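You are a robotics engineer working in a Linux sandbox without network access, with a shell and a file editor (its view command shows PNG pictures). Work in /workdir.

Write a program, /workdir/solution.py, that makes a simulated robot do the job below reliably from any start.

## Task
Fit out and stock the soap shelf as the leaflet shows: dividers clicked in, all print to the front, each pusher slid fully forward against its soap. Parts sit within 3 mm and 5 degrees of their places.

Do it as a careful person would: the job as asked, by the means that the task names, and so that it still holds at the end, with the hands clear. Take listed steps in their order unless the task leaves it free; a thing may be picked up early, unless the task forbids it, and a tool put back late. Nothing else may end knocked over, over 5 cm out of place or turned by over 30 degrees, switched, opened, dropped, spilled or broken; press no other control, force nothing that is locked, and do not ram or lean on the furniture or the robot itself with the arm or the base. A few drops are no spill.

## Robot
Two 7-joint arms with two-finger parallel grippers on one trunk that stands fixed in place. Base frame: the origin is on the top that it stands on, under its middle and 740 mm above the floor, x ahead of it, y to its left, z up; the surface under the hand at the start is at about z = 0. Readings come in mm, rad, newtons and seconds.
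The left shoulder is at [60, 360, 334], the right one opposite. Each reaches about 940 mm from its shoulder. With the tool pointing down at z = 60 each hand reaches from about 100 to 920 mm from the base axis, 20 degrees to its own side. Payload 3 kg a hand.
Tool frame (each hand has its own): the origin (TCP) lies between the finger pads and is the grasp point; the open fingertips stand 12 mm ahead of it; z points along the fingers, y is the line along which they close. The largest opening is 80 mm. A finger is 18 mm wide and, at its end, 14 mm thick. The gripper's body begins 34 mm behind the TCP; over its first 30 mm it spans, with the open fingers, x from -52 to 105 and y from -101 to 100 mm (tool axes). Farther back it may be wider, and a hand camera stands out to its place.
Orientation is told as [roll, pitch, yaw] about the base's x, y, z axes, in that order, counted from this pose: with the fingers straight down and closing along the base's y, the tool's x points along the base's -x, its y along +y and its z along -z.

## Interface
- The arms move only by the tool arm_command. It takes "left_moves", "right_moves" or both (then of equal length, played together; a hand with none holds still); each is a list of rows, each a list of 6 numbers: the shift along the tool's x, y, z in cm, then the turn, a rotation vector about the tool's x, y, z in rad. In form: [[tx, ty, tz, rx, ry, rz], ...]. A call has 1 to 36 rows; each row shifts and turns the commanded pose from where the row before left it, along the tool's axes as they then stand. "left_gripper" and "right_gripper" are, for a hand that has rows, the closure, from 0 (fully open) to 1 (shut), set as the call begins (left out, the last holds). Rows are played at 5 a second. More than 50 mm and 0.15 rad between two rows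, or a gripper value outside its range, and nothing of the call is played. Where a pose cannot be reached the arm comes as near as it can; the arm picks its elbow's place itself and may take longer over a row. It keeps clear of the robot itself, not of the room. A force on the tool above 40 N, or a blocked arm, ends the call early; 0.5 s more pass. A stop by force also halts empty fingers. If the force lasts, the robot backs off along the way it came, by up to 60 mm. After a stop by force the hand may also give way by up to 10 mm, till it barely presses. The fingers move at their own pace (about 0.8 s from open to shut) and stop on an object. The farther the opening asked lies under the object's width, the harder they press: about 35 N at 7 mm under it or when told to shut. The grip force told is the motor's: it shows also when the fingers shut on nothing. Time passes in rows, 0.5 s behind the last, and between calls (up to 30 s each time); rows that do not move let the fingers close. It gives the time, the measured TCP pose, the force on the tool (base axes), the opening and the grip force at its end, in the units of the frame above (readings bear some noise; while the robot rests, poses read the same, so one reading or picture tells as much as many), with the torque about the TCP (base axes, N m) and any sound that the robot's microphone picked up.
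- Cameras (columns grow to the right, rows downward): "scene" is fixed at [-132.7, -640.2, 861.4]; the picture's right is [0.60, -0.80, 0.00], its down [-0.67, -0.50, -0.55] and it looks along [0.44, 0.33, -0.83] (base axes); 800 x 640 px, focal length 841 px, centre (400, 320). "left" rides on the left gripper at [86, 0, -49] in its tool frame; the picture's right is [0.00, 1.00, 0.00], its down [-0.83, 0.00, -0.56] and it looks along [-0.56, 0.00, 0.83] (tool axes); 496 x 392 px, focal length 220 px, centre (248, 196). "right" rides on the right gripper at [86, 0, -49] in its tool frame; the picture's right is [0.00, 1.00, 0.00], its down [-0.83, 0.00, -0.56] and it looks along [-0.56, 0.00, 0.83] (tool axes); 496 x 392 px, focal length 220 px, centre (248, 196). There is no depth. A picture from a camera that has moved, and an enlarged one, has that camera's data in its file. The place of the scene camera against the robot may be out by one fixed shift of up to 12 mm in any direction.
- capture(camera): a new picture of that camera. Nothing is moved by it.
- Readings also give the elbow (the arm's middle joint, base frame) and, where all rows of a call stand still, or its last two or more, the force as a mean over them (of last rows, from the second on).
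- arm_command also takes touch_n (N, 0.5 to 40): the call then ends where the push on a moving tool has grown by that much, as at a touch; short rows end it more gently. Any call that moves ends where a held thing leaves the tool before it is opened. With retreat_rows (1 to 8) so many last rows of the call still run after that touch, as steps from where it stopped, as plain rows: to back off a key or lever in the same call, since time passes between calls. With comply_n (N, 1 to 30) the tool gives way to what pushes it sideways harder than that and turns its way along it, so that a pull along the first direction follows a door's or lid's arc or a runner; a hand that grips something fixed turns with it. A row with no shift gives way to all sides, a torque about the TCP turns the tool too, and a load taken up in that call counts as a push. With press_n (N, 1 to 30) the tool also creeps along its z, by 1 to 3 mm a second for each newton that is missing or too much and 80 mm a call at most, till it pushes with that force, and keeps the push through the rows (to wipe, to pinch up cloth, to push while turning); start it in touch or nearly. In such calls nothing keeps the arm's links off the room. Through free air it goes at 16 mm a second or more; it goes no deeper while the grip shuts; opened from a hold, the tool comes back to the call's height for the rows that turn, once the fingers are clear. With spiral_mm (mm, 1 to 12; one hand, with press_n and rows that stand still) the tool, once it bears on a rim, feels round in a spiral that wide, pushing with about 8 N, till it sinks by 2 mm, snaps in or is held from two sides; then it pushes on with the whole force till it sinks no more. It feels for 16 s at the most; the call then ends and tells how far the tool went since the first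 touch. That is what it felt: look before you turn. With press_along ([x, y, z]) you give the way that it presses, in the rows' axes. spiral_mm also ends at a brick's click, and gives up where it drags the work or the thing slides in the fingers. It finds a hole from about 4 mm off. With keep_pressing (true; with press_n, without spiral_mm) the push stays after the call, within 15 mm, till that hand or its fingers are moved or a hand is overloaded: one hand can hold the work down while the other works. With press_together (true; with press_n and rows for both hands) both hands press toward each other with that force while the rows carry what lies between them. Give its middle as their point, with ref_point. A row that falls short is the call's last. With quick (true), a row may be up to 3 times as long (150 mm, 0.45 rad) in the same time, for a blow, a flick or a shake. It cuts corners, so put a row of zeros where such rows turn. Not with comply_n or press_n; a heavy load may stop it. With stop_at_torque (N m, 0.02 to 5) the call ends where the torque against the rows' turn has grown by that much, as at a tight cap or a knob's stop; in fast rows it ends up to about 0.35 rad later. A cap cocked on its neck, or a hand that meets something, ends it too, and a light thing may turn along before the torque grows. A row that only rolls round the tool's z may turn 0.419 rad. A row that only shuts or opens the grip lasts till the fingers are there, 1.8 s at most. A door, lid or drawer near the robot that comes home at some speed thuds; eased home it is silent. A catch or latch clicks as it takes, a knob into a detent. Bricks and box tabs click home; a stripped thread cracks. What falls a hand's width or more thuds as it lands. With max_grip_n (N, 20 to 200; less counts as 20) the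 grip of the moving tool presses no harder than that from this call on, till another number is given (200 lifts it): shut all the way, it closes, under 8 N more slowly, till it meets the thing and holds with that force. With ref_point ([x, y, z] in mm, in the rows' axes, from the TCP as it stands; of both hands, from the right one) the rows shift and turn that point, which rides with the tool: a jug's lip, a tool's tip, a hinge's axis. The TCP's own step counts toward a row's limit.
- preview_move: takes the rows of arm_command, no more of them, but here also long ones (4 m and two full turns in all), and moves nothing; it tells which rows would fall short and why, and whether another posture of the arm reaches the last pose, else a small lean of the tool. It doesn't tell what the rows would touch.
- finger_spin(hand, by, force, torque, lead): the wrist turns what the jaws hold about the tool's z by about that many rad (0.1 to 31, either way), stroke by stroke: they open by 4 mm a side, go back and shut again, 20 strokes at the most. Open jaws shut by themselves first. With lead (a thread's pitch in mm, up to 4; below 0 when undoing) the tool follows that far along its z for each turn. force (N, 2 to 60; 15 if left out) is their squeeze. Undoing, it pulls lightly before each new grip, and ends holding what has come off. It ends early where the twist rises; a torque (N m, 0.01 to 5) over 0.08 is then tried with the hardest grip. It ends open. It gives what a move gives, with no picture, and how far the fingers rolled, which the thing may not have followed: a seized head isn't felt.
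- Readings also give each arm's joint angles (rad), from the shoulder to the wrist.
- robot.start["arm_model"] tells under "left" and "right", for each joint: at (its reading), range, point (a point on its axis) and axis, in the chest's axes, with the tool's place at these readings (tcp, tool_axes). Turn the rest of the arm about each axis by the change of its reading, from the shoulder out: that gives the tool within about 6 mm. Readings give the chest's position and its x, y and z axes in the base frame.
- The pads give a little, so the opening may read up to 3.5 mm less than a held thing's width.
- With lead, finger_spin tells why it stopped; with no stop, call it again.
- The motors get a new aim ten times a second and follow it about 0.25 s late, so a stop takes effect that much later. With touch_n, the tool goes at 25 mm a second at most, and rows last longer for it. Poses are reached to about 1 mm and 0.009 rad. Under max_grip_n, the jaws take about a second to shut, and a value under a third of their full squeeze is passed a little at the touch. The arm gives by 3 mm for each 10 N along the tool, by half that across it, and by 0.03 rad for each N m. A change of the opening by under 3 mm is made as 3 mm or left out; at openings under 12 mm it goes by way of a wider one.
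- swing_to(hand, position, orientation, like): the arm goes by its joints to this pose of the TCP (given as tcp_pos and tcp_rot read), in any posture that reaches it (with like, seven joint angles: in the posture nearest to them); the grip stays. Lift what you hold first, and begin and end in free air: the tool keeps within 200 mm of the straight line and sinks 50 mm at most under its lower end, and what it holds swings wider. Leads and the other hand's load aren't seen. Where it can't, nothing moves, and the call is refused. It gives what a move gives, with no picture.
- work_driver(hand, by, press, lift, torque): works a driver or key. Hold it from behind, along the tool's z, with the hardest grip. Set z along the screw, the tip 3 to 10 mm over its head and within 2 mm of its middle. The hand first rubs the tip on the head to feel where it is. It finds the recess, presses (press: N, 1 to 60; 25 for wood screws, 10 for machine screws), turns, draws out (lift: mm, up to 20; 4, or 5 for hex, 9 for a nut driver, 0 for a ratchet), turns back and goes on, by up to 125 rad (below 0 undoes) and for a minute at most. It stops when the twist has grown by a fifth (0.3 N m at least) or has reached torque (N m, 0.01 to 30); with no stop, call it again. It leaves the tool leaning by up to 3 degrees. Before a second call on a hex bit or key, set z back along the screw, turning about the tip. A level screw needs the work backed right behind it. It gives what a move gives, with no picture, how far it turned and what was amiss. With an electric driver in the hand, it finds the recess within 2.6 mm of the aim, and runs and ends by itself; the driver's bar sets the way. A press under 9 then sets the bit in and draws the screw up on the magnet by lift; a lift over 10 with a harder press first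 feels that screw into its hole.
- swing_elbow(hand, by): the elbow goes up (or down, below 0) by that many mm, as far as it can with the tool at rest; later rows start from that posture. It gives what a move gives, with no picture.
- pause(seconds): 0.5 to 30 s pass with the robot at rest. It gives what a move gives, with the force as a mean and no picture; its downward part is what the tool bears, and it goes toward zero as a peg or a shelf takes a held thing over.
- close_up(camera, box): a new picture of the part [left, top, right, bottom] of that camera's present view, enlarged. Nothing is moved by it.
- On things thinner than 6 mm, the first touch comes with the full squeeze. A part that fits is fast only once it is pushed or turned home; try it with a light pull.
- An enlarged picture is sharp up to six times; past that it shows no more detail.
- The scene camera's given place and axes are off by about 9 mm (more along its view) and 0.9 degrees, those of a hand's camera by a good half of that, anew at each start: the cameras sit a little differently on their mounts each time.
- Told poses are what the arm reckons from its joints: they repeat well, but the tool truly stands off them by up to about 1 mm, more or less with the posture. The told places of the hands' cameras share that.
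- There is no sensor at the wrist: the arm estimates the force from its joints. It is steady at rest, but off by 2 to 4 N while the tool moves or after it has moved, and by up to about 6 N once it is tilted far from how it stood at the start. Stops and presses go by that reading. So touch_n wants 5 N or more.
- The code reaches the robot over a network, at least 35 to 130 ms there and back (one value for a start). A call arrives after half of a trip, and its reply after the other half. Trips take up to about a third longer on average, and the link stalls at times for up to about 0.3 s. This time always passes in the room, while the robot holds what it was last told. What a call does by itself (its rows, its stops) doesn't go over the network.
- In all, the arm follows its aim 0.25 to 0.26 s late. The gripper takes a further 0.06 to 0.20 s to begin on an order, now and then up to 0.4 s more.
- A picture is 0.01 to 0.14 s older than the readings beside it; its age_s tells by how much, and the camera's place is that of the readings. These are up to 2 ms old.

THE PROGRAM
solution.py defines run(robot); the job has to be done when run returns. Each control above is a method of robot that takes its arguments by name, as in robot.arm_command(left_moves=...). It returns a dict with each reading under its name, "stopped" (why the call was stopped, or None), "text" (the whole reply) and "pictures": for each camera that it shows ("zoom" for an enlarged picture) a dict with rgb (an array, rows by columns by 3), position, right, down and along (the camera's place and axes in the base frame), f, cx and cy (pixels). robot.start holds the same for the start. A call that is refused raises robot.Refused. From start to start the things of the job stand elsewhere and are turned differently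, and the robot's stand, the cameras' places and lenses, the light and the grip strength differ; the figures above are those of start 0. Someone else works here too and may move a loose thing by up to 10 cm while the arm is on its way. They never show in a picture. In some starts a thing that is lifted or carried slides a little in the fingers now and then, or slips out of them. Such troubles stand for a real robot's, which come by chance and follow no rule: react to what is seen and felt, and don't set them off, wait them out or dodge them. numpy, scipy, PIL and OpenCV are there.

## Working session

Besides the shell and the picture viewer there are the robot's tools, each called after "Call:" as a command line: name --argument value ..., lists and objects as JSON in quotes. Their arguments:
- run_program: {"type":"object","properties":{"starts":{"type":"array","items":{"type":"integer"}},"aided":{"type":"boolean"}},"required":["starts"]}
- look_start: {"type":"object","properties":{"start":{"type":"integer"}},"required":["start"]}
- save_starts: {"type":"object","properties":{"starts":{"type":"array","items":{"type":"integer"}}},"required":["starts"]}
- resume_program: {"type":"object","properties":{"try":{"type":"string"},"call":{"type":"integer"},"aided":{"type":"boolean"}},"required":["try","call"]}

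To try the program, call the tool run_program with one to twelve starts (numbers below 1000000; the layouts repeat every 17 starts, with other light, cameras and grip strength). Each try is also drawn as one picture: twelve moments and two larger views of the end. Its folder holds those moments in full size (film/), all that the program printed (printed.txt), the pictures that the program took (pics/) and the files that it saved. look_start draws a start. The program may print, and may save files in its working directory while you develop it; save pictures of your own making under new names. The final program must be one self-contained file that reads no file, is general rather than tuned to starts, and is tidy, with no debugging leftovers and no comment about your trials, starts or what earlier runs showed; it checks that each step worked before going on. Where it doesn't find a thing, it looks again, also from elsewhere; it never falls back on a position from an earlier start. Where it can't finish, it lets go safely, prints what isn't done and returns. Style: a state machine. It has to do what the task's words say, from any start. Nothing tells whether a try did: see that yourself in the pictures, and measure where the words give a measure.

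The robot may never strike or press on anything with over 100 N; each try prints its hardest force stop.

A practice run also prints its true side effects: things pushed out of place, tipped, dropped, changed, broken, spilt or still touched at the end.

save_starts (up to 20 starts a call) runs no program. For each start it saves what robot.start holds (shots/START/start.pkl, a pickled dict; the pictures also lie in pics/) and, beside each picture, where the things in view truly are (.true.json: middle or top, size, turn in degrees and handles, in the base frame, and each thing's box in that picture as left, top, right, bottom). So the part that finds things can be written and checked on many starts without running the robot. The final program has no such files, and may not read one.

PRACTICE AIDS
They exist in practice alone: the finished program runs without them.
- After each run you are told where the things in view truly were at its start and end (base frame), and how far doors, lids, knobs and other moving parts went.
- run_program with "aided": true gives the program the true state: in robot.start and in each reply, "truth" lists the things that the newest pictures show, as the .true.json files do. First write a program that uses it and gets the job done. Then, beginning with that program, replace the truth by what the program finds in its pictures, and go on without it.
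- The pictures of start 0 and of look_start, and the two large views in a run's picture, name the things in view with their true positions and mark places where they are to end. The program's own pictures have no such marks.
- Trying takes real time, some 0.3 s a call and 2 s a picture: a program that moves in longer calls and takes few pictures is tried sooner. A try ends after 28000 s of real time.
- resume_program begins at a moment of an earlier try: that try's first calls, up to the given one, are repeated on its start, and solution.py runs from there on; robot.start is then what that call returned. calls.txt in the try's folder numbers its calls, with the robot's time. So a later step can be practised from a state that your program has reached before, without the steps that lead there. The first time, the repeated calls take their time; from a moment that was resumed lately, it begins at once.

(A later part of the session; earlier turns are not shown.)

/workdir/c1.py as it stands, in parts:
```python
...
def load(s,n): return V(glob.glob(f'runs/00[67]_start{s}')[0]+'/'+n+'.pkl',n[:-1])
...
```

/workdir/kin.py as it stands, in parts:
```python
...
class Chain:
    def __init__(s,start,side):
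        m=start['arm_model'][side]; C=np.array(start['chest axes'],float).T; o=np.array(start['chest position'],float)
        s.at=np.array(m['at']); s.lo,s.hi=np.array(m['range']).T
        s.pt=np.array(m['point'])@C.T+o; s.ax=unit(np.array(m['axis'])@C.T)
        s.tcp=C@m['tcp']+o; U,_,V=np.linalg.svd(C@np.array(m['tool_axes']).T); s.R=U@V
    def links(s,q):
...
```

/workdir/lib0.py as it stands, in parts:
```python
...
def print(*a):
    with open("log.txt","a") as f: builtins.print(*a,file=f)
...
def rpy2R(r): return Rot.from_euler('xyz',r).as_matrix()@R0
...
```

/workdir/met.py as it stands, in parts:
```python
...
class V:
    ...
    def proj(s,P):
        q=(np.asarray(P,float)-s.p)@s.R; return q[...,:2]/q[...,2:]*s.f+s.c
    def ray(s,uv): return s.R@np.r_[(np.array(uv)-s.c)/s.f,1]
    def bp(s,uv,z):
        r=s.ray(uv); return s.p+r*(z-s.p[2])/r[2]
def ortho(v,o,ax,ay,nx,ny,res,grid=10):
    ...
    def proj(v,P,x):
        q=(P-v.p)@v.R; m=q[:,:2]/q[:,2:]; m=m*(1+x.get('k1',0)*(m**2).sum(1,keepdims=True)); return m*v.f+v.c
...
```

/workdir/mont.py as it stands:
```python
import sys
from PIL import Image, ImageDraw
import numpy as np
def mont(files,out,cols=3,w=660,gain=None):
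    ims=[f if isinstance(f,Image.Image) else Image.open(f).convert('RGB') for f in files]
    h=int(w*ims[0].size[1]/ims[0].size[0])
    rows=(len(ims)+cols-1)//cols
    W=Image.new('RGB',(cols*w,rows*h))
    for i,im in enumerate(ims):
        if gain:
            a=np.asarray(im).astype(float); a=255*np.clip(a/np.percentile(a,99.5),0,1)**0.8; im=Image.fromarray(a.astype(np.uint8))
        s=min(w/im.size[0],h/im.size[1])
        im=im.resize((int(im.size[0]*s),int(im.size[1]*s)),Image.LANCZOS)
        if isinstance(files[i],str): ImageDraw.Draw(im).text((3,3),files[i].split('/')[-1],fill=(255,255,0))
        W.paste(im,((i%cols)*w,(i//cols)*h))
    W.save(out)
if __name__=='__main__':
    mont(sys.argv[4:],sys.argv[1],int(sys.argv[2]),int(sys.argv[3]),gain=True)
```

View /workdir/v/a.png

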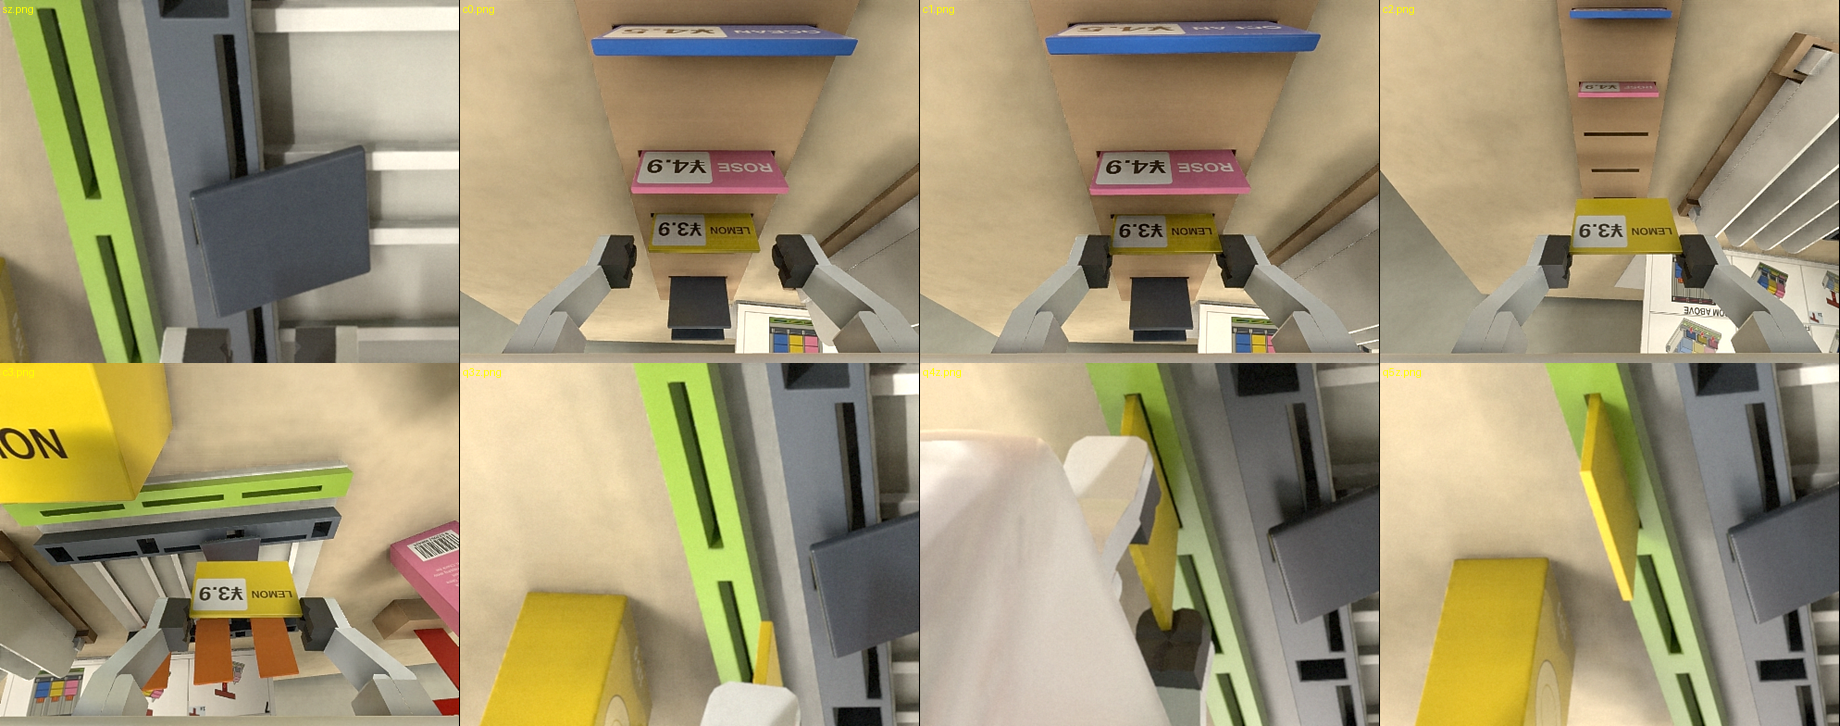

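```bash
cd /workdir
mkdir -p src dev
cat > src/00_head.py <<'EOF'
"""Fit out and stock the soap shelf as its leaflet shows.

Lengths are in mm, poses are 4 x 4 matrices in the base frame. Every thing has its origin in the
middle of its foot, z up, and its print (if any) on the side that faces its own -x.
"""
import itertools

import cv2
import numpy as np
from scipy import ndimage
from scipy.spatial.transform import Rotation

EOF
cat > src/10_geometry.py <<'EOF'

# ---------------------------------------------------------------------------------- geometry

X, Y, Z = np.eye(3)
FINGERS_DOWN = np.diag([-1.0, 1.0, -1.0, 1.0])


def unit(v):
    return v / np.linalg.norm(v, axis=-1, keepdims=True)


def turn(axis, angle):
    """Rotation matrices about a unit axis, for one angle or an array of them."""
    k = np.cross(np.eye(3), axis)
    a = np.asarray(angle, float)[..., None, None]
    return np.eye(3) + np.sin(a) * k + (1 - np.cos(a)) * (k @ k)


def times(matrices, vectors):
    return (matrices @ vectors[..., None])[..., 0]


def frame(x=0.0, y=0.0, z=0.0, yaw=0.0, pitch=0.0, roll=0.0):
    pose = np.eye(4)
    pose[:3, :3] = turn(Z, yaw) @ turn(Y, pitch) @ turn(X, roll)
    pose[:3, 3] = x, y, z
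    return pose


def nudge(step):
    """The pose of a shift and a rotation vector."""
    pose = np.eye(4)
    pose[:3, :3] = cv2.Rodrigues(np.asarray(step[3:6], float))[0]
    pose[:3, 3] = step[:3]
    return pose


def step_of(pose):
    return np.r_[pose[:3, 3], Rotation.from_matrix(pose[:3, :3]).as_rotvec()]


def inverse(pose):
    out = np.eye(4)
    out[:3, :3] = pose[:3, :3].T
    out[:3, 3] = -pose[:3, :3].T @ pose[:3, 3]
    return out


def apply(pose, points):
    return np.asarray(points, float) @ pose[:3, :3].T + pose[:3, 3]


def between(a, b, share):
    pose = a @ nudge(np.r_[0, 0, 0, step_of(inverse(a) @ b)[3:] * share])
    pose[:3, 3] += (b[:3, 3] - a[:3, 3]) * share
    return pose


def raised(pose, dz):
    return frame(z=dz) @ pose


def yaw_of(pose):
    return np.arctan2(pose[1, 0], pose[0, 0])


def apart(a, b):
    """Distance and angle between two poses."""
    step = step_of(inverse(a) @ b)
    return np.linalg.norm(step[:3]), np.linalg.norm(step[3:])


def orthonormal(matrix):
    u, _, vt = np.linalg.svd(matrix)
    return u @ vt


def block_distance(points, block):
    """Signed distance of points from a block (x0, x1, y0, y1, z0, z1)."""
    out = np.maximum(np.array(block[0::2]) - points, points - np.array(block[1::2]))
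    return np.linalg.norm(np.maximum(out, 0), axis=-1) + np.minimum(out.max(-1), 0)

EOF
cat > src/20_chain.py <<'EOF'

# -------------------------------------------------------------------------------- kinematics

def angle_about(axis, a, b):
    return np.arctan2(np.cross(a, b) @ axis, (a * b).sum(-1) - (a @ axis) * (b @ axis))


def two_turns(outer, inner, a, b, branch):
    """Angles about two crossing axes that carry the vectors a to b; NaN where there are none."""
    c = outer @ inner
    p, q = b @ outer, a @ inner
    u, v = (p - c * q) / (1 - c * c), (q - c * p) / (1 - c * c)
    w2 = ((a * a).sum(-1) - u * u - v * v - 2 * u * v * c) / (1 - c * c)
    w = branch * np.sqrt(np.where(w2 >= 0, w2, np.nan))
    middle = u[:, None] * outer + v[:, None] * inner + w[:, None] * np.cross(outer, inner)
    return angle_about(outer, middle, b), angle_about(inner, a, middle)


class Chain:
    """One arm's joints, and its links as a set of balls. Works on many postures at once."""

    def __init__(self, start, side):
        model = start['arm_model'][side]
        chest = np.array(start['chest axes'], float).T
        origin = np.array(start['chest position'], float)
        self.at = np.array(model['at'])
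        self.low, self.high = np.array(model['range']).T
        self.point = np.array(model['point']) @ chest.T + origin
        self.axis = unit(np.array(model['axis']) @ chest.T)
        self.tool = np.eye(4)
        self.tool[:3, :3] = orthonormal(chest @ np.array(model['tool_axes']).T)
        self.tool[:3, 3] = chest @ model['tcp'] + origin
        self.shoulder = self.point[1]
        s, e, w, f, a = self.point[1], self.point[3], self.point[4], self.point[6], self.axis
        balls = [(0, s - 72 * a[1], 58), (0, s - 40 * a[1] - 75 * Z, 58),
                 (1, s + 72 * a[1], 58), (1, s + 40 * a[1] + 75 * a[2], 58),
                 (1, s + 160 * a[2], 58), (2, s + 240 * a[2], 60),
                 (2, e + 55 * a[3], 58), (3, e - 55 * a[3], 58), (3, w - 300 * a[4], 60),
                 (4, w - 230 * a[4], 56), (4, w - 160 * a[4] + 55 * a[5], 48),
                 (4, w - 85 * a[4] + 85 * a[5], 42), (4, w + 80 * a[5], 52), (4, w, 52),
                 (5, f - 140 * a[6], 50), (5, f - 90 * a[6], 47), (6, f - 38 * a[6], 47)]
        self.ball_link = np.array([b[0] for b in balls])
        self.ball_centre = np.array([b[1] for b in balls])
        self.ball_radius = np.array([b[2] for b in balls], float)

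    def links(self, q):
        """How each link has moved since the model's posture: rotations and shifts."""
        rot, shift = np.tile(np.eye(3), (len(q), 1, 1)), np.zeros((len(q), 3))
        rots, shifts = [], []
        for j in range(7):
            joint = turn(self.axis[j], q[:, j] - self.at[j])
            shift = shift + times(rot, self.point[j] - joint @ self.point[j])
            rot = rot @ joint
            rots.append(rot)
            shifts.append(shift)
        return np.stack(rots, 1), np.stack(shifts, 1)

    def tool_pose(self, q):
        rot, shift = self.links(q[None])
        pose = np.eye(4)
        pose[:3, :3], pose[:3, 3] = rot[0, 6], shift[0, 6]
        return pose @ self.tool

    def balls(self, q, on_tool):
        """Centres and radii of the arm's balls, followed by those given in the tool frame."""
        rot, shift = self.links(q)
        link = np.r_[self.ball_link, np.full(len(on_tool), 6)]
        centre = np.r_[self.ball_centre, apply(self.tool, on_tool[:, :3])]
        return times(rot[:, link], centre) + shift[:, link], np.r_[self.ball_radius, on_tool[:, 3]]

    def solve(self, pose, count=72):
        """All postures that reach a pose, for so many angles of the last joint."""
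        s, e, w, k = self.point[1], self.point[3], self.point[4], self.axis
        last = np.linspace(self.low[6], self.high[6], count) - self.at[6]
        moved = pose @ inverse(self.tool)
        undo = turn(k[6], -last)
        rot = moved[:3, :3] @ undo
        shift = apply(moved, self.point[6] - undo @ self.point[6])
        fore, upper = w - e, s - e
        cos = fore @ fore + upper @ upper - ((rot @ w + shift - s) ** 2).sum(1)
        cos /= 2 * np.linalg.norm(fore) * np.linalg.norm(upper)
        t4 = angle_about(k[3], fore, upper) - np.arccos(np.where(abs(cos) <= 1, cos, np.nan))
        elbow = turn(k[3], t4)
        found = []
        for wrist, shoulder in itertools.product((1, -1), repeat=2):
            t5, t6 = two_turns(k[4], k[5], times(rot.swapaxes(1, 2), s - shift) - w,
                               times(elbow.swapaxes(1, 2), upper) - fore, wrist)
            arm = rot @ (elbow @ turn(k[4], t5) @ turn(k[5], t6)).swapaxes(1, 2)
            t1, t2 = two_turns(k[0], k[1], np.tile(k[2], (count, 1)), arm @ k[2], shoulder)
            rest = (turn(k[0], t1) @ turn(k[1], t2)).swapaxes(1, 2) @ arm
            t3 = angle_about(k[2], k[3], rest @ k[3])
            found.append(np.column_stack([t1, t2, t3, t4, t5, t6, last]) + self.at)
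        q = np.concatenate(found)
        q = q[np.isfinite(q).all(1)]
        middle = (self.low + self.high) / 2
        q = (q - middle + np.pi) % (2 * np.pi) - np.pi + middle
        return q[self.slack(q).min(1) > 0]

    def slack(self, q):
        return np.minimum(q - self.low, self.high - q)

    def follow(self, q, pose):
        """The postures that rows lead to from q, by the least motion, and which of them arrive."""
        for _ in range(3):
            rot, shift = self.links(q)
            tip = rot[:, 6] @ self.tool[:3, 3] + shift[:, 6]
            off = pose[:3, :3] @ (rot[:, 6] @ self.tool[:3, :3]).swapaxes(1, 2)
            error = np.c_[(pose[:3, 3] - tip) / 1000, Rotation.from_matrix(off).as_rotvec()]
            axes = times(rot, self.axis)
            levers = tip[:, None] - times(rot, self.point) - shift
            jac = np.concatenate([np.cross(axes, levers) / 1000, axes], 2)
            square = jac.swapaxes(1, 2) @ jac + 1e-5 * np.eye(6)
            q = q + (jac @ np.linalg.solve(square, error[..., None]))[..., 0]
        return q, abs(error).max(1) < 1e-3

EOF
python3 - <<'EOF'
import pickle,time
exec(open('/workdir/src/00_head.py').read()+open('/workdir/src/10_geometry.py').read()+open('/workdir/src/20_chain.py').read())
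d=pickle.load(open('/workdir/shots/13/start.pkl','rb')); c=Chain(d,'right')
T=frame(186,-261,47,0,-.14)@FINGERS_DOWN
t=time.time(); q=c.solve(T); print(len(q),max(apart(c.tool_pose(a),T)[0] for a in q),time.time()-t)
t=time.time(); q2,ok=c.follow(q,raised(T,20)); print(ok.mean(),time.time()-t)
print(turn(Z,.1))
EOF
python3 -c "
from met import *
from mont import mont
ims=[]
for r in ('007_start30','006_start20'):
  for n,c in (('left1_0','left'),('left1_1','left'),('right0_1','right'),('left0_0','left')):
    v=V('runs/%s/%s.pkl'%(r,n),c); ims.append(Image.fromarray(v.rgb))
mont(ims,'v/a.png',4,460,gain=True)"
```

```text
27 0.06681998567571125 0.00868535041809082
0.0 0.0013401508331298828
[[ 0.99500417 -0.09983342  0.        ]
 [ 0.09983342  0.99500417  0.        ]
 [ 0.          0.          1.        ]]
```

View /workdir/v/a.png

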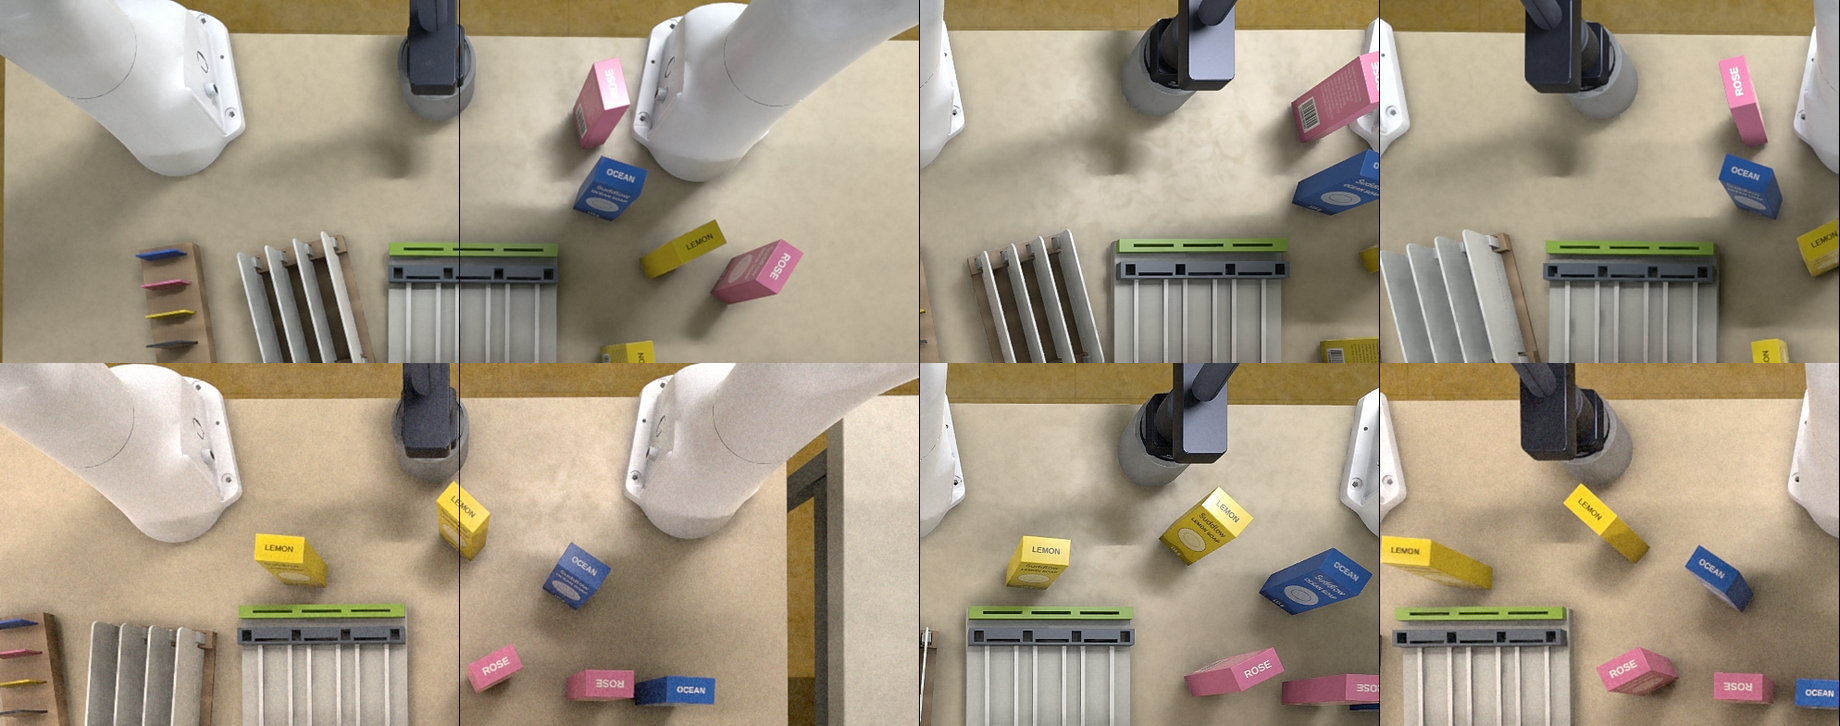

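```bash
cd /workdir; python3 - <<'EOF'
import pickle,time
exec(open('/workdir/src/00_head.py').read()+open('/workdir/src/10_geometry.py').read()+open('/workdir/src/20_chain.py').read())
d=pickle.load(open('/workdir/shots/13/start.pkl','rb')); c=Chain(d,'right')
T=frame(186,-261,47,0,-.14)@FINGERS_DOWN
q=c.solve(T)
q2,ok=c.follow(q,raised(T,20)); print([np.round(apart(c.tool_pose(a),raised(T,20)),3) for a in q2[:5]]); print(ok)
from met import V
def tri(obs):
    A=np.zeros((3,3)); b=np.zeros(3)
    for n,u,v in obs:
        w=V('runs/007_start30/%s.pkl'%n); r=unit(w.ray(np.array([u,v])*496/460)); M=np.eye(3)-np.outer(r,r); A+=M; b+=M@w.p
    return np.linalg.solve(A,b).round(0)
print('head L',tri([('left1_0',412,95),('right0_1',1180-920,88),('left0_0',1524-1380,92)]))
print('head R',tri([('left1_0',456,95),('right0_1',1234-920,88),('left0_0',1580-1380,92)]))
w=V('runs/007_start30/right0_1.pkl'); print([w.bp(np.array(p)*496/460,0).round(0) for p in ((1120-920,85),(1160-920,119),(1203-920,90))])
w=V('runs/007_start30/left1_0.pkl'); print([w.bp(np.array(p)*496/460,0).round(0) for p in ((400,90),(437,124),(180,176),(243,135),(228,30),(100,33))])
EOF
python3 mont.py v/a.png 3 600 runs/008_start13/film/*0*.png 2>/dev/null; ls runs/008_start13/film
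```

```text
[array([0.264, 0.002]), array([3.607, 0.018]), array([5.26 , 0.023]), array([15.576,  0.061]), array([3.171, 0.004])]
[False False False False False False False False False False False False
 False False False False False False False False False False False False
 False False False]
head L [ 78. -30. 101.]
head R [ 78.  28. 100.]
[array([  0., -50.,   0.]), array([48.,  6.,  0.]), array([ 7., 66.,  0.])]
[array([ 10., -53.,   0.]), array([57., -1.,  0.]), array([ 130., -358.,    0.]), array([  73., -271.,    0.]), array([ -72., -292.,    0.]), array([ -67., -469.,    0.])]
00_0s.png
01_6s.png
02_12s.png
03_17s.png
04_24s.png
05_29s.png
06_57s.png
07_65s.png
08_71s.png
09_76s.png
10_81s.png
11_84s.png
```

```bash
cd /workdir; python3 - <<'EOF'
from met import *
from mont import mont
import glob
ims=[]
for f in sorted(glob.glob('runs/00[67]_start*/scene.pkl')):
    v=V(f,'scene'); u=v.proj([0,0,150.])
    if 60<u[0]<740 and 60<u[1]<580:
        d=v.p*[1,1,0]; d/=np.linalg.norm(d); ax=np.array([-d[1],d[0],0]); print(f,v.p.round(),ax.round(2))
        ims.append(ortho(v,(0,0,0),ax,(0,0,-1),(-250,250),(-500,50),1.2,50))
im=Image.open('runs/008_start13/film/00_0s.png').convert('RGB'); print(im.size); ims.append(im)
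mont(ims[:8],'v/a.png',4,440)
EOF
```

```text
runs/006_start17/scene.pkl [  96. -918.  675.] [0.99 0.1  0.  ]
runs/006_start18/scene.pkl [ -28. -792.  663.] [ 1.   -0.04  0.  ]
runs/006_start19/scene.pkl [ -926. -1489.  1479.] [ 0.85 -0.53  0.  ]
runs/006_start20/scene.pkl [ -24. -731.  829.] [ 1.   -0.03  0.  ]
runs/006_start21/scene.pkl [ -278. -1005.  1035.] [ 0.96 -0.27  0.  ]
runs/006_start23/scene.pkl [ -434. -1288.  1340.] [ 0.95 -0.32  0.  ]
runs/006_start24/scene.pkl [  42. -879.  780.] [1.   0.05 0.  ]
runs/007_start26/scene.pkl [ 74. 976. 783.] [-1.    0.08  0.  ]
runs/007_start27/scene.pkl [ -235. -1324.  1064.] [ 0.98 -0.17  0.  ]
runs/007_start28/scene.pkl [206. 817. 677.] [-0.97  0.24  0.  ]
runs/007_start29/scene.pkl [ -637. -1112.  1241.] [ 0.87 -0.5   0.  ]
runs/007_start30/scene.pkl [ -587. -1605.  1314.] [ 0.94 -0.34  0.  ]
runs/007_start31/scene.pkl [ -44. -649.  716.] [ 1.   -0.07  0.  ]
runs/007_start32/scene.pkl [ 41. 770. 761.] [-1.    0.05  0.  ]
runs/007_start33/scene.pkl [  16.  -13. 1087.] [0.62 0.79 0.  ]
(640, 400)
```

View /workdir/v/a.png

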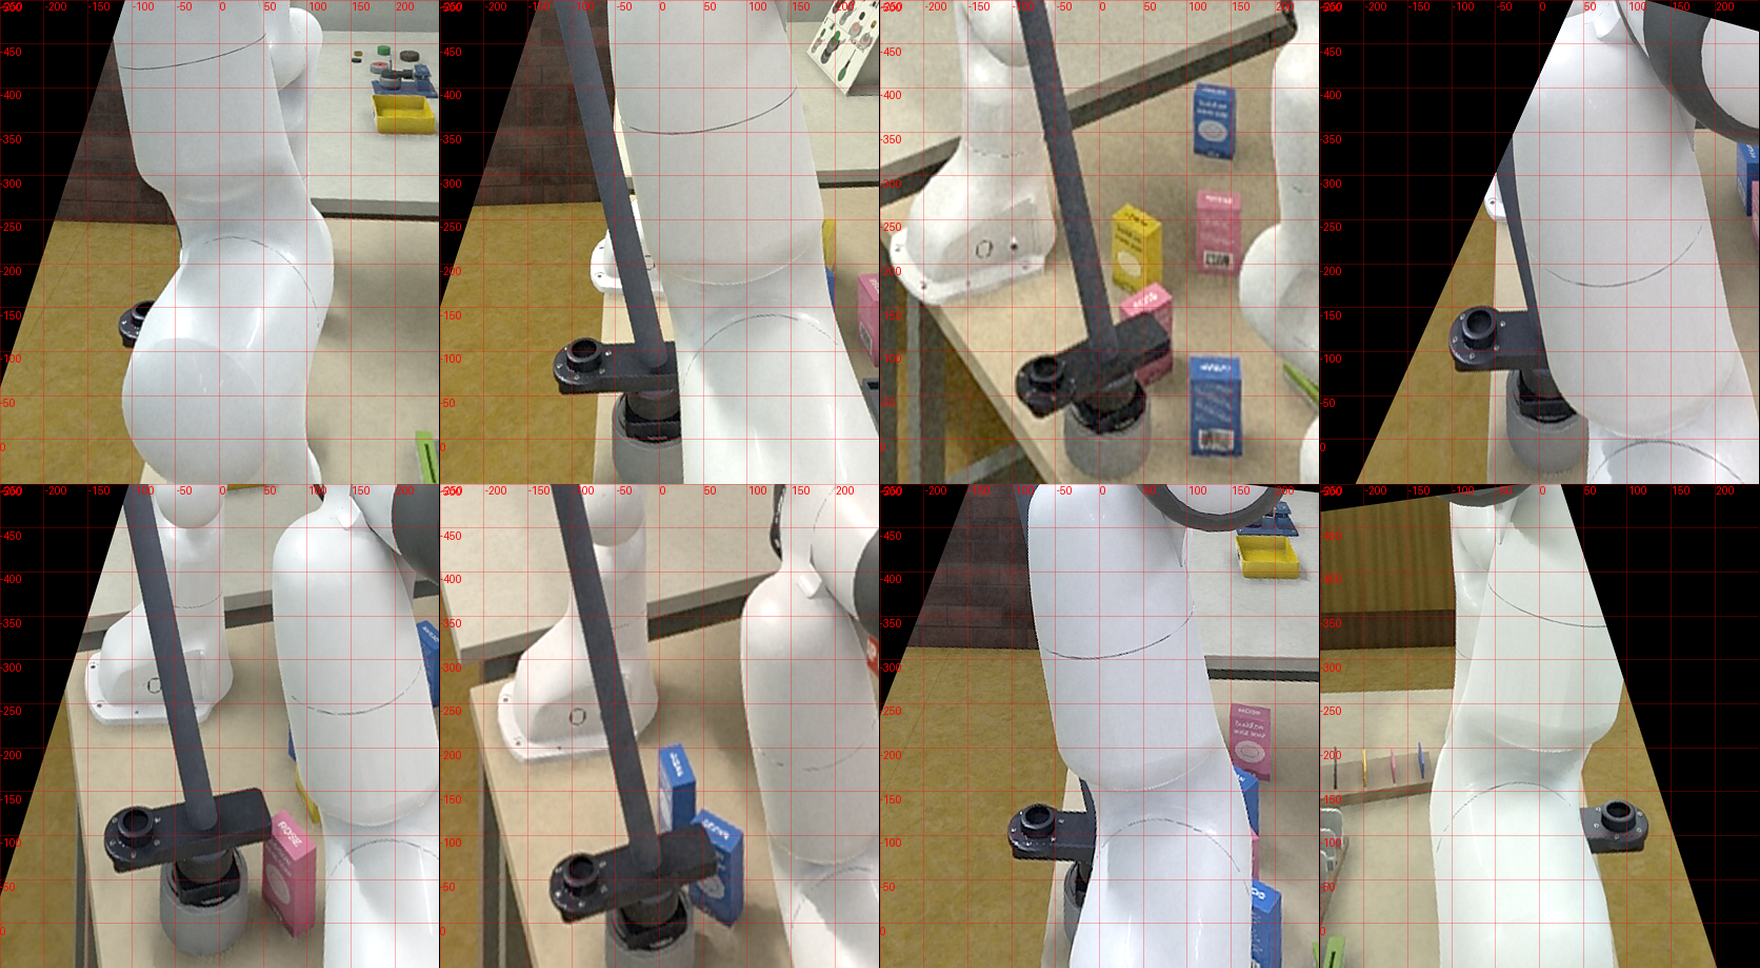

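```bash
cd /workdir
python3 - <<'EOF'
import pickle,time,json
exec(open('/workdir/src/00_head.py').read()+open('/workdir/src/10_geometry.py').read()+open('/workdir/src/20_chain.py').read())
np.set_printoptions(precision=3,suppress=True,linewidth=150)
d=pickle.load(open('/workdir/shots/13/start.pkl','rb')); c=Chain(d,'right')
for T in (frame(400,-261,47,0,-.14)@FINGERS_DOWN,frame(186,-261,47,0,-.14)@FINGERS_DOWN):
  q=c.solve(T)
  q2,ok=c.follow(q,raised(T,20)); print(ok.mean())
  q3,ok=c.follow(q2,raised(T,20)); print(ok.mean())
  for a,b in list(zip(q,q3))[::4][:7]: print(a,b-a)
L=json.load(open('v/layouts.json'))
for k,v in L.items():
    print(k,[(t['name'][0],int(t['centre'][0]),int(t['centre'][1]),int(t['yaw'])) for t in v['things'] if 'box' in t['name']])
EOF
```

```text
1.0
1.0
[-2.535 -0.41   2.693  2.436 -2.489 -0.242 -3.567] [ 0.12   0.035 -0.115  0.002 -0.039 -0.053  0.053]
[-2.619 -0.407  2.838  2.395 -2.773 -0.235 -3.245] [ 0.073  0.047 -0.07   0.007 -0.024 -0.046  0.031]
[-0.92  -1.706  1.898  2.782  2.001  1.468 -0.584] [ 0.005 -0.004 -0.064  0.017 -0.059  0.031 -0.002]
[ 1.851 -0.833 -1.932  2.733 -1.732  0.736  1.432] [-0.068  0.041  0.091  0.027  0.085 -0.009 -0.047]
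[ 0.607  0.41  -0.449  2.436 -2.489 -0.242 -3.567] [ 0.119 -0.035 -0.115  0.002 -0.04  -0.053  0.053]
[ 0.523  0.407 -0.304  2.395 -2.773 -0.235 -3.245] [ 0.073 -0.047 -0.07   0.007 -0.024 -0.046  0.03 ]
[ 0.292  0.396  0.133  2.408  2.67  -0.237 -2.277] [-0.074 -0.05   0.069  0.007  0.022 -0.049 -0.035]
0.0
0.9259259259259259
[-2.287 -0.077  2.78   3.015 -2.624  0.079 -3.164] [-0.092  0.2   -0.205  0.153  0.483  0.032 -0.786]
[-1.885 -0.113  2.509  2.982 -2.811  0.048 -2.841] [ 0.997  0.002 -0.636  0.004 -0.557 -0.094  0.916]
[-1.222 -0.204  2.337  2.989  2.762  0.054 -1.632] [ 0.364  0.091 -0.452  0.004  0.087 -0.097 -0.184]
[-1.003 -0.235  2.254  3.026  2.577  0.091 -1.309] [ 0.263  0.116 -0.372 -0.005  0.091 -0.121 -0.212]
[ 1.104  0.095 -0.545  2.997 -2.717  0.061 -3.003] [-0.742 -0.184  0.457  0.134  0.472 -0.003 -0.765]
[ 1.825  0.192 -0.776  2.976  2.856  0.043 -1.793] [ 0.423 -0.081 -0.497  0.008  0.076 -0.09  -0.159]
[ 2.025  0.217 -0.842  3.006  2.669  0.069 -1.471] [ 0.309 -0.102 -0.408 -0.001  0.093 -0.108 -0.203]
0 [('r', 108, 199, -106), ('r', 516, -218, -89), ('l', 490, 290, -176), ('l', 328, 23, 43), ('o', 315, 109, -62), ('o', 560, 169, 121)]
1 [('r', 304, 142, 93), ('r', 162, 192, 69), ('l', 272, 298, -121), ('l', 476, 396, 169), ('o', 495, 54, -32), ('o', 234, 194, -80)]
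2 [('r', 271, 154, 141), ('r', 92, 58, 6), ('l', 551, 92, -23), ('l', 159, 181, -73), ('o', 405, 345, -48), ('o', 102, -69, 146)]
3 [('r', 342, 213, -92), ('r', 320, 77, 116), ('l', 178, -178, 85), ('l', 130, 41, 48), ('o', 201, 184, 56), ('o', 350, 311, 87)]
4 [('r', 94, -22, -69), ('r', 448, -151, 131), ('l', 174, 104, -87), ('l', 282, 248, 13), ('o', 197, 178, -162), ('o', 410, 244, 101)]
5 [('r', 454, 627, 131), ('r', 243, 320, 17), ('l', 404, 426, 150), ('l', 295, 432, -122), ('o', 216, 405, -9), ('o', 319, 545, 104)]
6 [('r', 319, 261, -134), ('r', 207, -23, -14), ('l', 252, 128, 11), ('l', 484, -8, -103), ('o', 92, 29, -53), ('o', 80, 129, -92)]
7 [('r', 144, 23, 22), ('r', 200, 261, -11), ('l', 470, 63, -62), ('l', 308, 49, 32), ('o', 156, -52, 146), ('o', 159, 126, -42)]
8 [('r', 338, 454, -42), ('r', 498, -61, 86), ('l', 235, 368, 43), ('l', 156, 145, 4), ('o', 239, 240, 87), ('o', 321, 227, 144)]
9 [('r', 309, 506, 52), ('r', 421, 637, 46), ('l', 234, 353, 85), ('l', 353, 316, -43), ('o', 601, 336, -172), ('o', 306, 419, -126)]
10 [('r', 215, 258, 117), ('r', 213, 384, -98), ('l', 485, -23, 64), ('l', 286, 363, 121), ('o', 298, 233, 28), ('o', 517, 427, -26)]
11 [('r', 69, 210, -87), ('r', 608, 273, -175), ('l', 328, 134, -165), ('l', 535, 193, -83), ('o', 206, 174, 156), ('o', 290, 438, -69)]
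12 [('r', 567, 177, 30), ('r', 279, 89, 62), ('l', 113, 177, -11), ('l', 482, 75, 3), ('o', 291, 342, -10), ('o', 197, 8, -18)]
13 [('r', 56, 208, -166), ('r', 269, 407, -32), ('l', 388, 247, -172), ('l', 241, 313, 116), ('o', 164, 219, 73), ('o', 431, 468, -39)]
14 [('r', 245, 427, -52), ('r', 490, 15, -100), ('l', 168, 95, 59), ('l', 286, 299, 119), ('o', 130, 185, -85), ('o', 435, 418, 18)]
15 [('r', 517, 379, 168), ('r', 253, 456, 87), ('l', 295, 267, 107), ('l', 369, 454, 124), ('o', 399, 167, 103), ('o', 171, 71, 132)]
16 [('r', 307, 527, -30), ('r', 122, 154, 170), ('l', 271, 427, 128), ('l', 232, 316, 32), ('o', 404, 317, -131), ('o', 531, 450, -24)]
```

```bash
cd /workdir; python3 - <<'EOF'
from met import *
from mont import mont
import glob
for f in sorted(glob.glob('runs/00[67]_start*')):
    T={}
    for n in ('left0','left1','right0','scene'):
        for t in pickle.load(open(f+'/'+n+'.pkl','rb'))['truth'] or []: T[t['name']]=t
    print(f[-2:],[ (k,t['centre'],t['size'],t['yaw'],t['tilt']) for k,t in T.items() if 'leaf' in k or 'shelf' in k or 'holder' in k or 'rack' in k or 'stand' in k])
print(list(T))
EOF
cat shots/13/*scene*.true.json | python3 -c "
import json,sys
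d=json.load(sys.stdin); print(type(d), [k for k in d] if isinstance(d,dict) else '')
print(str(d)[-1500:])" 2>&1 | tail -5; ls shots/13 pics | head -20
```

```text
17 []
18 []
19 []
20 []
21 []
22 []
23 []
24 []
25 []
26 []
27 []
28 []
29 []
30 []
31 []
32 []
33 []
['front stop', 'rose soap ticket', 'rose soap box', 'lemon soap ticket', 'lemon soap box', 'ocean soap ticket', 'ocean soap box', 'offer sign', 'divider']
    obj, end = self.raw_decode(s, idx=_w(s, 0).end())
               ~~~~~~~~~~~~~~~^^^^^^^^^^^^^^^^^^^^^^^
    raise JSONDecodeError("Expecting value", s, err.value) from None
json.decoder.JSONDecodeError: Expecting value: line 1 column 1 (char 0)
pics:

shots/13:
pics
start.pklcat: 'shots/13/*scene*.true.json': No such file or directory
```

```bash
cd /workdir; ls shots/13/pics; python3 - <<'EOF'
import json,glob
for s in range(17):
    T={}
    for f in glob.glob(f'shots/{s}/pics/*.true.json'):
        d=json.load(open(f))
        for t in (d if isinstance(d,list) else sum([v for v in d.values() if isinstance(v,list)],[])):
            if isinstance(t,dict): T[t.get('name')]=t
    if s==13: print(list(T)); print([v for k,v in T.items() if 'push' in k or 'shelf' in k][:2])
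    print(s,[(k[:7],t.get('centre'),t.get('yaw')) for k,t in T.items() if k and ('leaf' in k or 'holder' in k or 'rack' in k or 'stand' in k)])
EOF
```

```text
000_left.json
000_left.png
000_left.true.json
000_right.json
000_right.png
000_right.true.json
000_scene.json
000_scene.png
000_scene.true.json
0 []
1 []
2 [('ticket ', [324.0, -535.0, 8.0], -83.0)]
3 []
4 [('leaflet', [600.0, -186.0, 133.0], -93.0)]
5 []
6 [('divider', [309.0, -430.0, 6.0], -91.0)]
7 []
8 []
9 []
10 []
11 []
12 []
['front stop', 'rose soap ticket', 'rose soap box', 'lemon soap ticket', 'lemon soap box', 'ocean soap ticket', 'ocean soap box', 'offer sign', 'divider']
[]
13 []
14 []
15 []
16 []
```

```bash
cd /workdir; python3 - <<'EOF'
from met import *
from mont import mont
ims=[]
v=V('runs/008_start13/o3z.pkl','left'); s=v.d['state']; p=np.array(s['right_tcp_pos']); print(p)
ims.append(ortho(v,p+[0,1.5,-42],(1,0,0),(0,0,-1),(-100,100),(-70,15),0.22))
a=np.radians(-74+90); c=np.array([583,295,0.]); ey=np.array([-np.sin(a),np.cos(a),0])
v=V('runs/005_start13/s5_w.pkl','left'); ims.append(ortho(v,c,-ey,(0,0,-1),(-120,120),(-170,10),0.3))
ims.append(ortho(v,c+[0,0,24],-ey,(np.cos(a),np.sin(a),0),(-120,120),(-90,90),0.3))
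v=V('runs/004_start13/s2_w.pkl'); ims.append(ortho(v,(350,50+66-21.5,0),(1,0,0),(0,0,-1),(0,120),(-100,0),.2))
W=Image.new('RGB',(1800,1250)); W.paste(ims[0],(0,0)); W.paste(ims[1],(0,600)); W.paste(ims[2],(900,600)); W.paste(ims[3],(1000,0)); W.save('v/a.png')
EOF
```

```text
[350.2 -49.  110. ]
```

View /workdir/v/a.png

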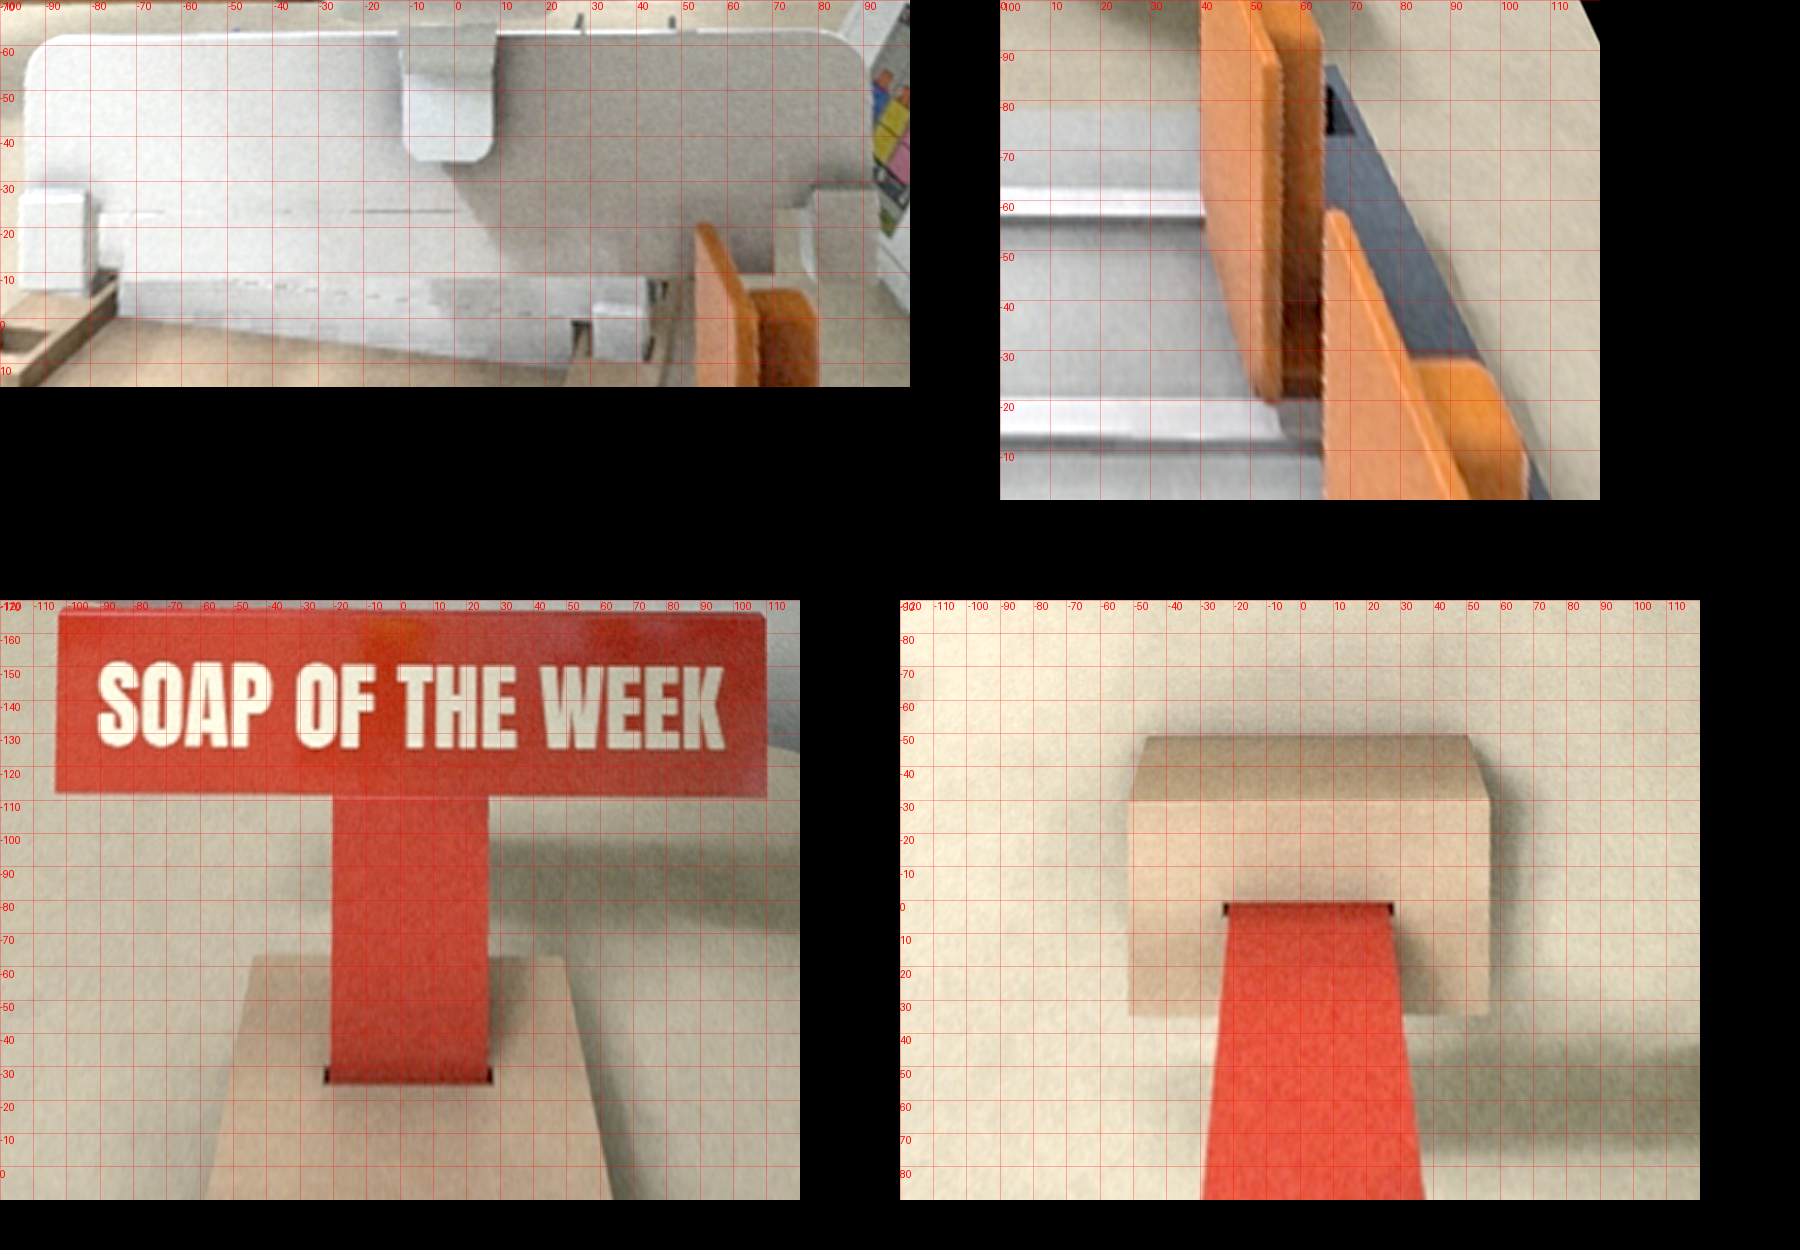

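```bash
cd /workdir
python3 - <<'EOF'
from met import *
from lib0 import rpy2R
import glob,json
np.set_printoptions(precision=4,suppress=True,linewidth=170)
for f in [f'runs/004_start13/s{k}.pkl' for k in range(7)]+[f'runs/008_start13/{k}.pkl' for k in ('a0','a1','a2','a3','a4','b0','b1','b3','c3')]:
    v=V(f); s=v.d['state']; p=np.array(s['right_tcp_pos']); R=rpy2R(s['right_tcp_rot'])
    M=R.T@v.R0
    M0=np.column_stack([[0,1,0],[-0.8267,0,-0.5626],[-0.5626,0,0.8267]])
    a=np.log(v.rgb.reshape(-1,3).astype(float)+6)
    print(f[-7:],(R.T@(v.p0-p)).round(1),Rot.from_matrix(M@M0.T).as_rotvec(),p, np.median(v.rgb.reshape(-1,3),0))
# colour stats
def chroma(rgb):
    a=np.log(cv2.GaussianBlur(rgb.astype(np.float32),(0,0),1.0)+6); return np.dstack([a[...,0]-a[...,1],a[...,2]-a[...,1],a.mean(2)])
L=json.load(open('v/layouts.json'))
S={}
for d in sorted(glob.glob('runs/00[67]_start*')):
    lay=L[str(int(d[-2:])%17)]
    for n in ('left0','left1','right0'):
        w=V(f'{d}/{n}.pkl'); c=chroma(w.rgb); g=np.mgrid[100:500:10,-600:600:10].reshape(2,-1).T; u=w.proj(np.c_[g,0*g[:,0]]).astype(int); u=u[(u[:,0]>0)&(u[:,0]<495)&(u[:,1]>0)&(u[:,1]<260)]
        tab=np.median(c[u[:,1],u[:,0]],0); S.setdefault('table',[]).append(tab)
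        for q in range(4):
            v=V(f'{d}/{n}_{q}.pkl'); c=chroma(v.rgb)-tab
            for t in lay['things']:
                if 'box' in t['name']:
                    for z,k in ((88,'top'),(20,'side')):
                        u=v.proj(np.array(t['centre'])*[1,1,0]+[0,0,z]).astype(int)
                        if 8<u[0]<488 and 8<u[1]<384 and v.proj(t['centre'])[1]-v.c[1]<130: S.setdefault(t['name'][:4]+k,[]).append(np.median(c[u[1]-7:u[1]+8,u[0]-7:u[0]+8].reshape(-1,3),0))
for k,a in S.items():
    a=np.array(a); print(k,len(a),'u',np.percentile(a[:,0],[2,10,50,90,98]).round(2),'v',np.percentile(a[:,1],[2,10,50,90,98]).round(2),'l',np.percentile(a[:,2],[2,50,98]).round(2))
EOF
```

```text
/s0.pkl [ 87.1  -0.1 -49.2] [-0.001   0.0002  0.0012] [399.9  34.2 227.5] [73. 71. 64.]
/s1.pkl [ 86.7  -0.  -49.8] [-0.      0.0003  0.    ] [270.9  33.6 232.8] [67. 64. 59.]
/s2.pkl [ 86.    0.4 -49.6] [0.0004 0.0019 0.0008] [328.2 -13.2 214.6] [78. 73. 67.]
/s3.pkl [ 86.5  -0.4 -49.9] [-0.0011  0.0011 -0.0002] [308.9  67.5 236.6] [73. 70. 62.]
/s4.pkl [ 86.8   0.6 -49.7] [0.0011 0.0001 0.0022] [332.1  37.4 220.3] [77. 74. 68.]
/s5.pkl [ 87.    0.2 -49.3] [ 0.0011 -0.001  -0.0004] [ 388.3 -153.3  220.1] [80. 76. 69.]
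/s6.pkl [ 85.9   0.5 -49.3] [-0.0004 -0.0004  0.    ] [ 321.5 -267.7  208.8] [85. 80. 75.]
/a0.pkl [ 86.7   0.2 -49.7] [-0.0003  0.0003 -0.0002] [ 306.3 -119.3  120. ] [66. 65. 60.]
/a1.pkl [ 86.5   0.1 -49.4] [-0.0003 -0.0011  0.0009] [ 307.3 -118.6   46.3] [61. 59. 56.]
/a2.pkl [ 87.   -0.1 -49.7] [-0.     -0.0003  0.0008] [ 306.7 -119.2  109.3] [77. 73. 67.]
/a3.pkl [ 86.8  -0.1 -49.8] [0.0003 0.0001 0.0008] [350.2 -49.  110. ] [70. 68. 65.]
/a4.pkl [ 86.5   0.1 -49.8] [0.0003 0.0002 0.0015] [349.5 -49.4  74.8] [67. 63. 61.]
/b0.pkl [ 86.    1.  -49.7] [0.0011 0.0006 0.0015] [ 364.5 -340.4   42. ] [62. 58. 49.]
/b1.pkl [ 86.1   0.9 -49.6] [0.0012 0.001  0.0013] [ 364.3 -341.1   42.2] [59. 55. 47.]
/b3.pkl [ 85.8   0.7 -50. ] [0.     0.0002 0.0004] [272.9 -17.1  70. ] [73. 71. 68.]
/c3.pkl [ 86.6  -0.5 -49.6] [-0.0002  0.0011 -0.0001] [233.   50.1  62. ] [74. 73. 62.]
table 51 u [0.02 0.04 0.07 0.13 0.14] v [-0.27 -0.25 -0.21 -0.16 -0.11] l [4.21 4.37 4.6 ]
rosetop 75 u [0.09 0.2  0.29 0.47 0.51] v [0.25 0.27 0.31 0.4  0.43] l [-0.19  0.22  0.8 ]
roseside 84 u [0.12 0.17 0.44 0.53 0.55] v [0.16 0.19 0.31 0.4  0.43] l [-0.49 -0.18  0.23]
lemotop 79 u [-0.01  0.04  0.05  0.06  0.07] v [-1.47 -1.43 -1.26 -0.57 -0.12] l [-0.66 -0.21  0.47]
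lemoside 80 u [0.01 0.03 0.06 0.1  0.12] v [-1.41 -1.36 -1.06 -0.27 -0.21] l [-0.83 -0.37  0.07]
oceatop 78 u [-0.73 -0.65 -0.38 -0.24 -0.12] v [0.29 0.5  0.62 0.76 0.81] l [-0.7  -0.15  0.79]
oceaside 81 u [-0.71 -0.63 -0.3  -0.12 -0.09] v [0.23 0.26 0.56 0.77 0.8 ] l [-0.84 -0.44 -0.02]
```

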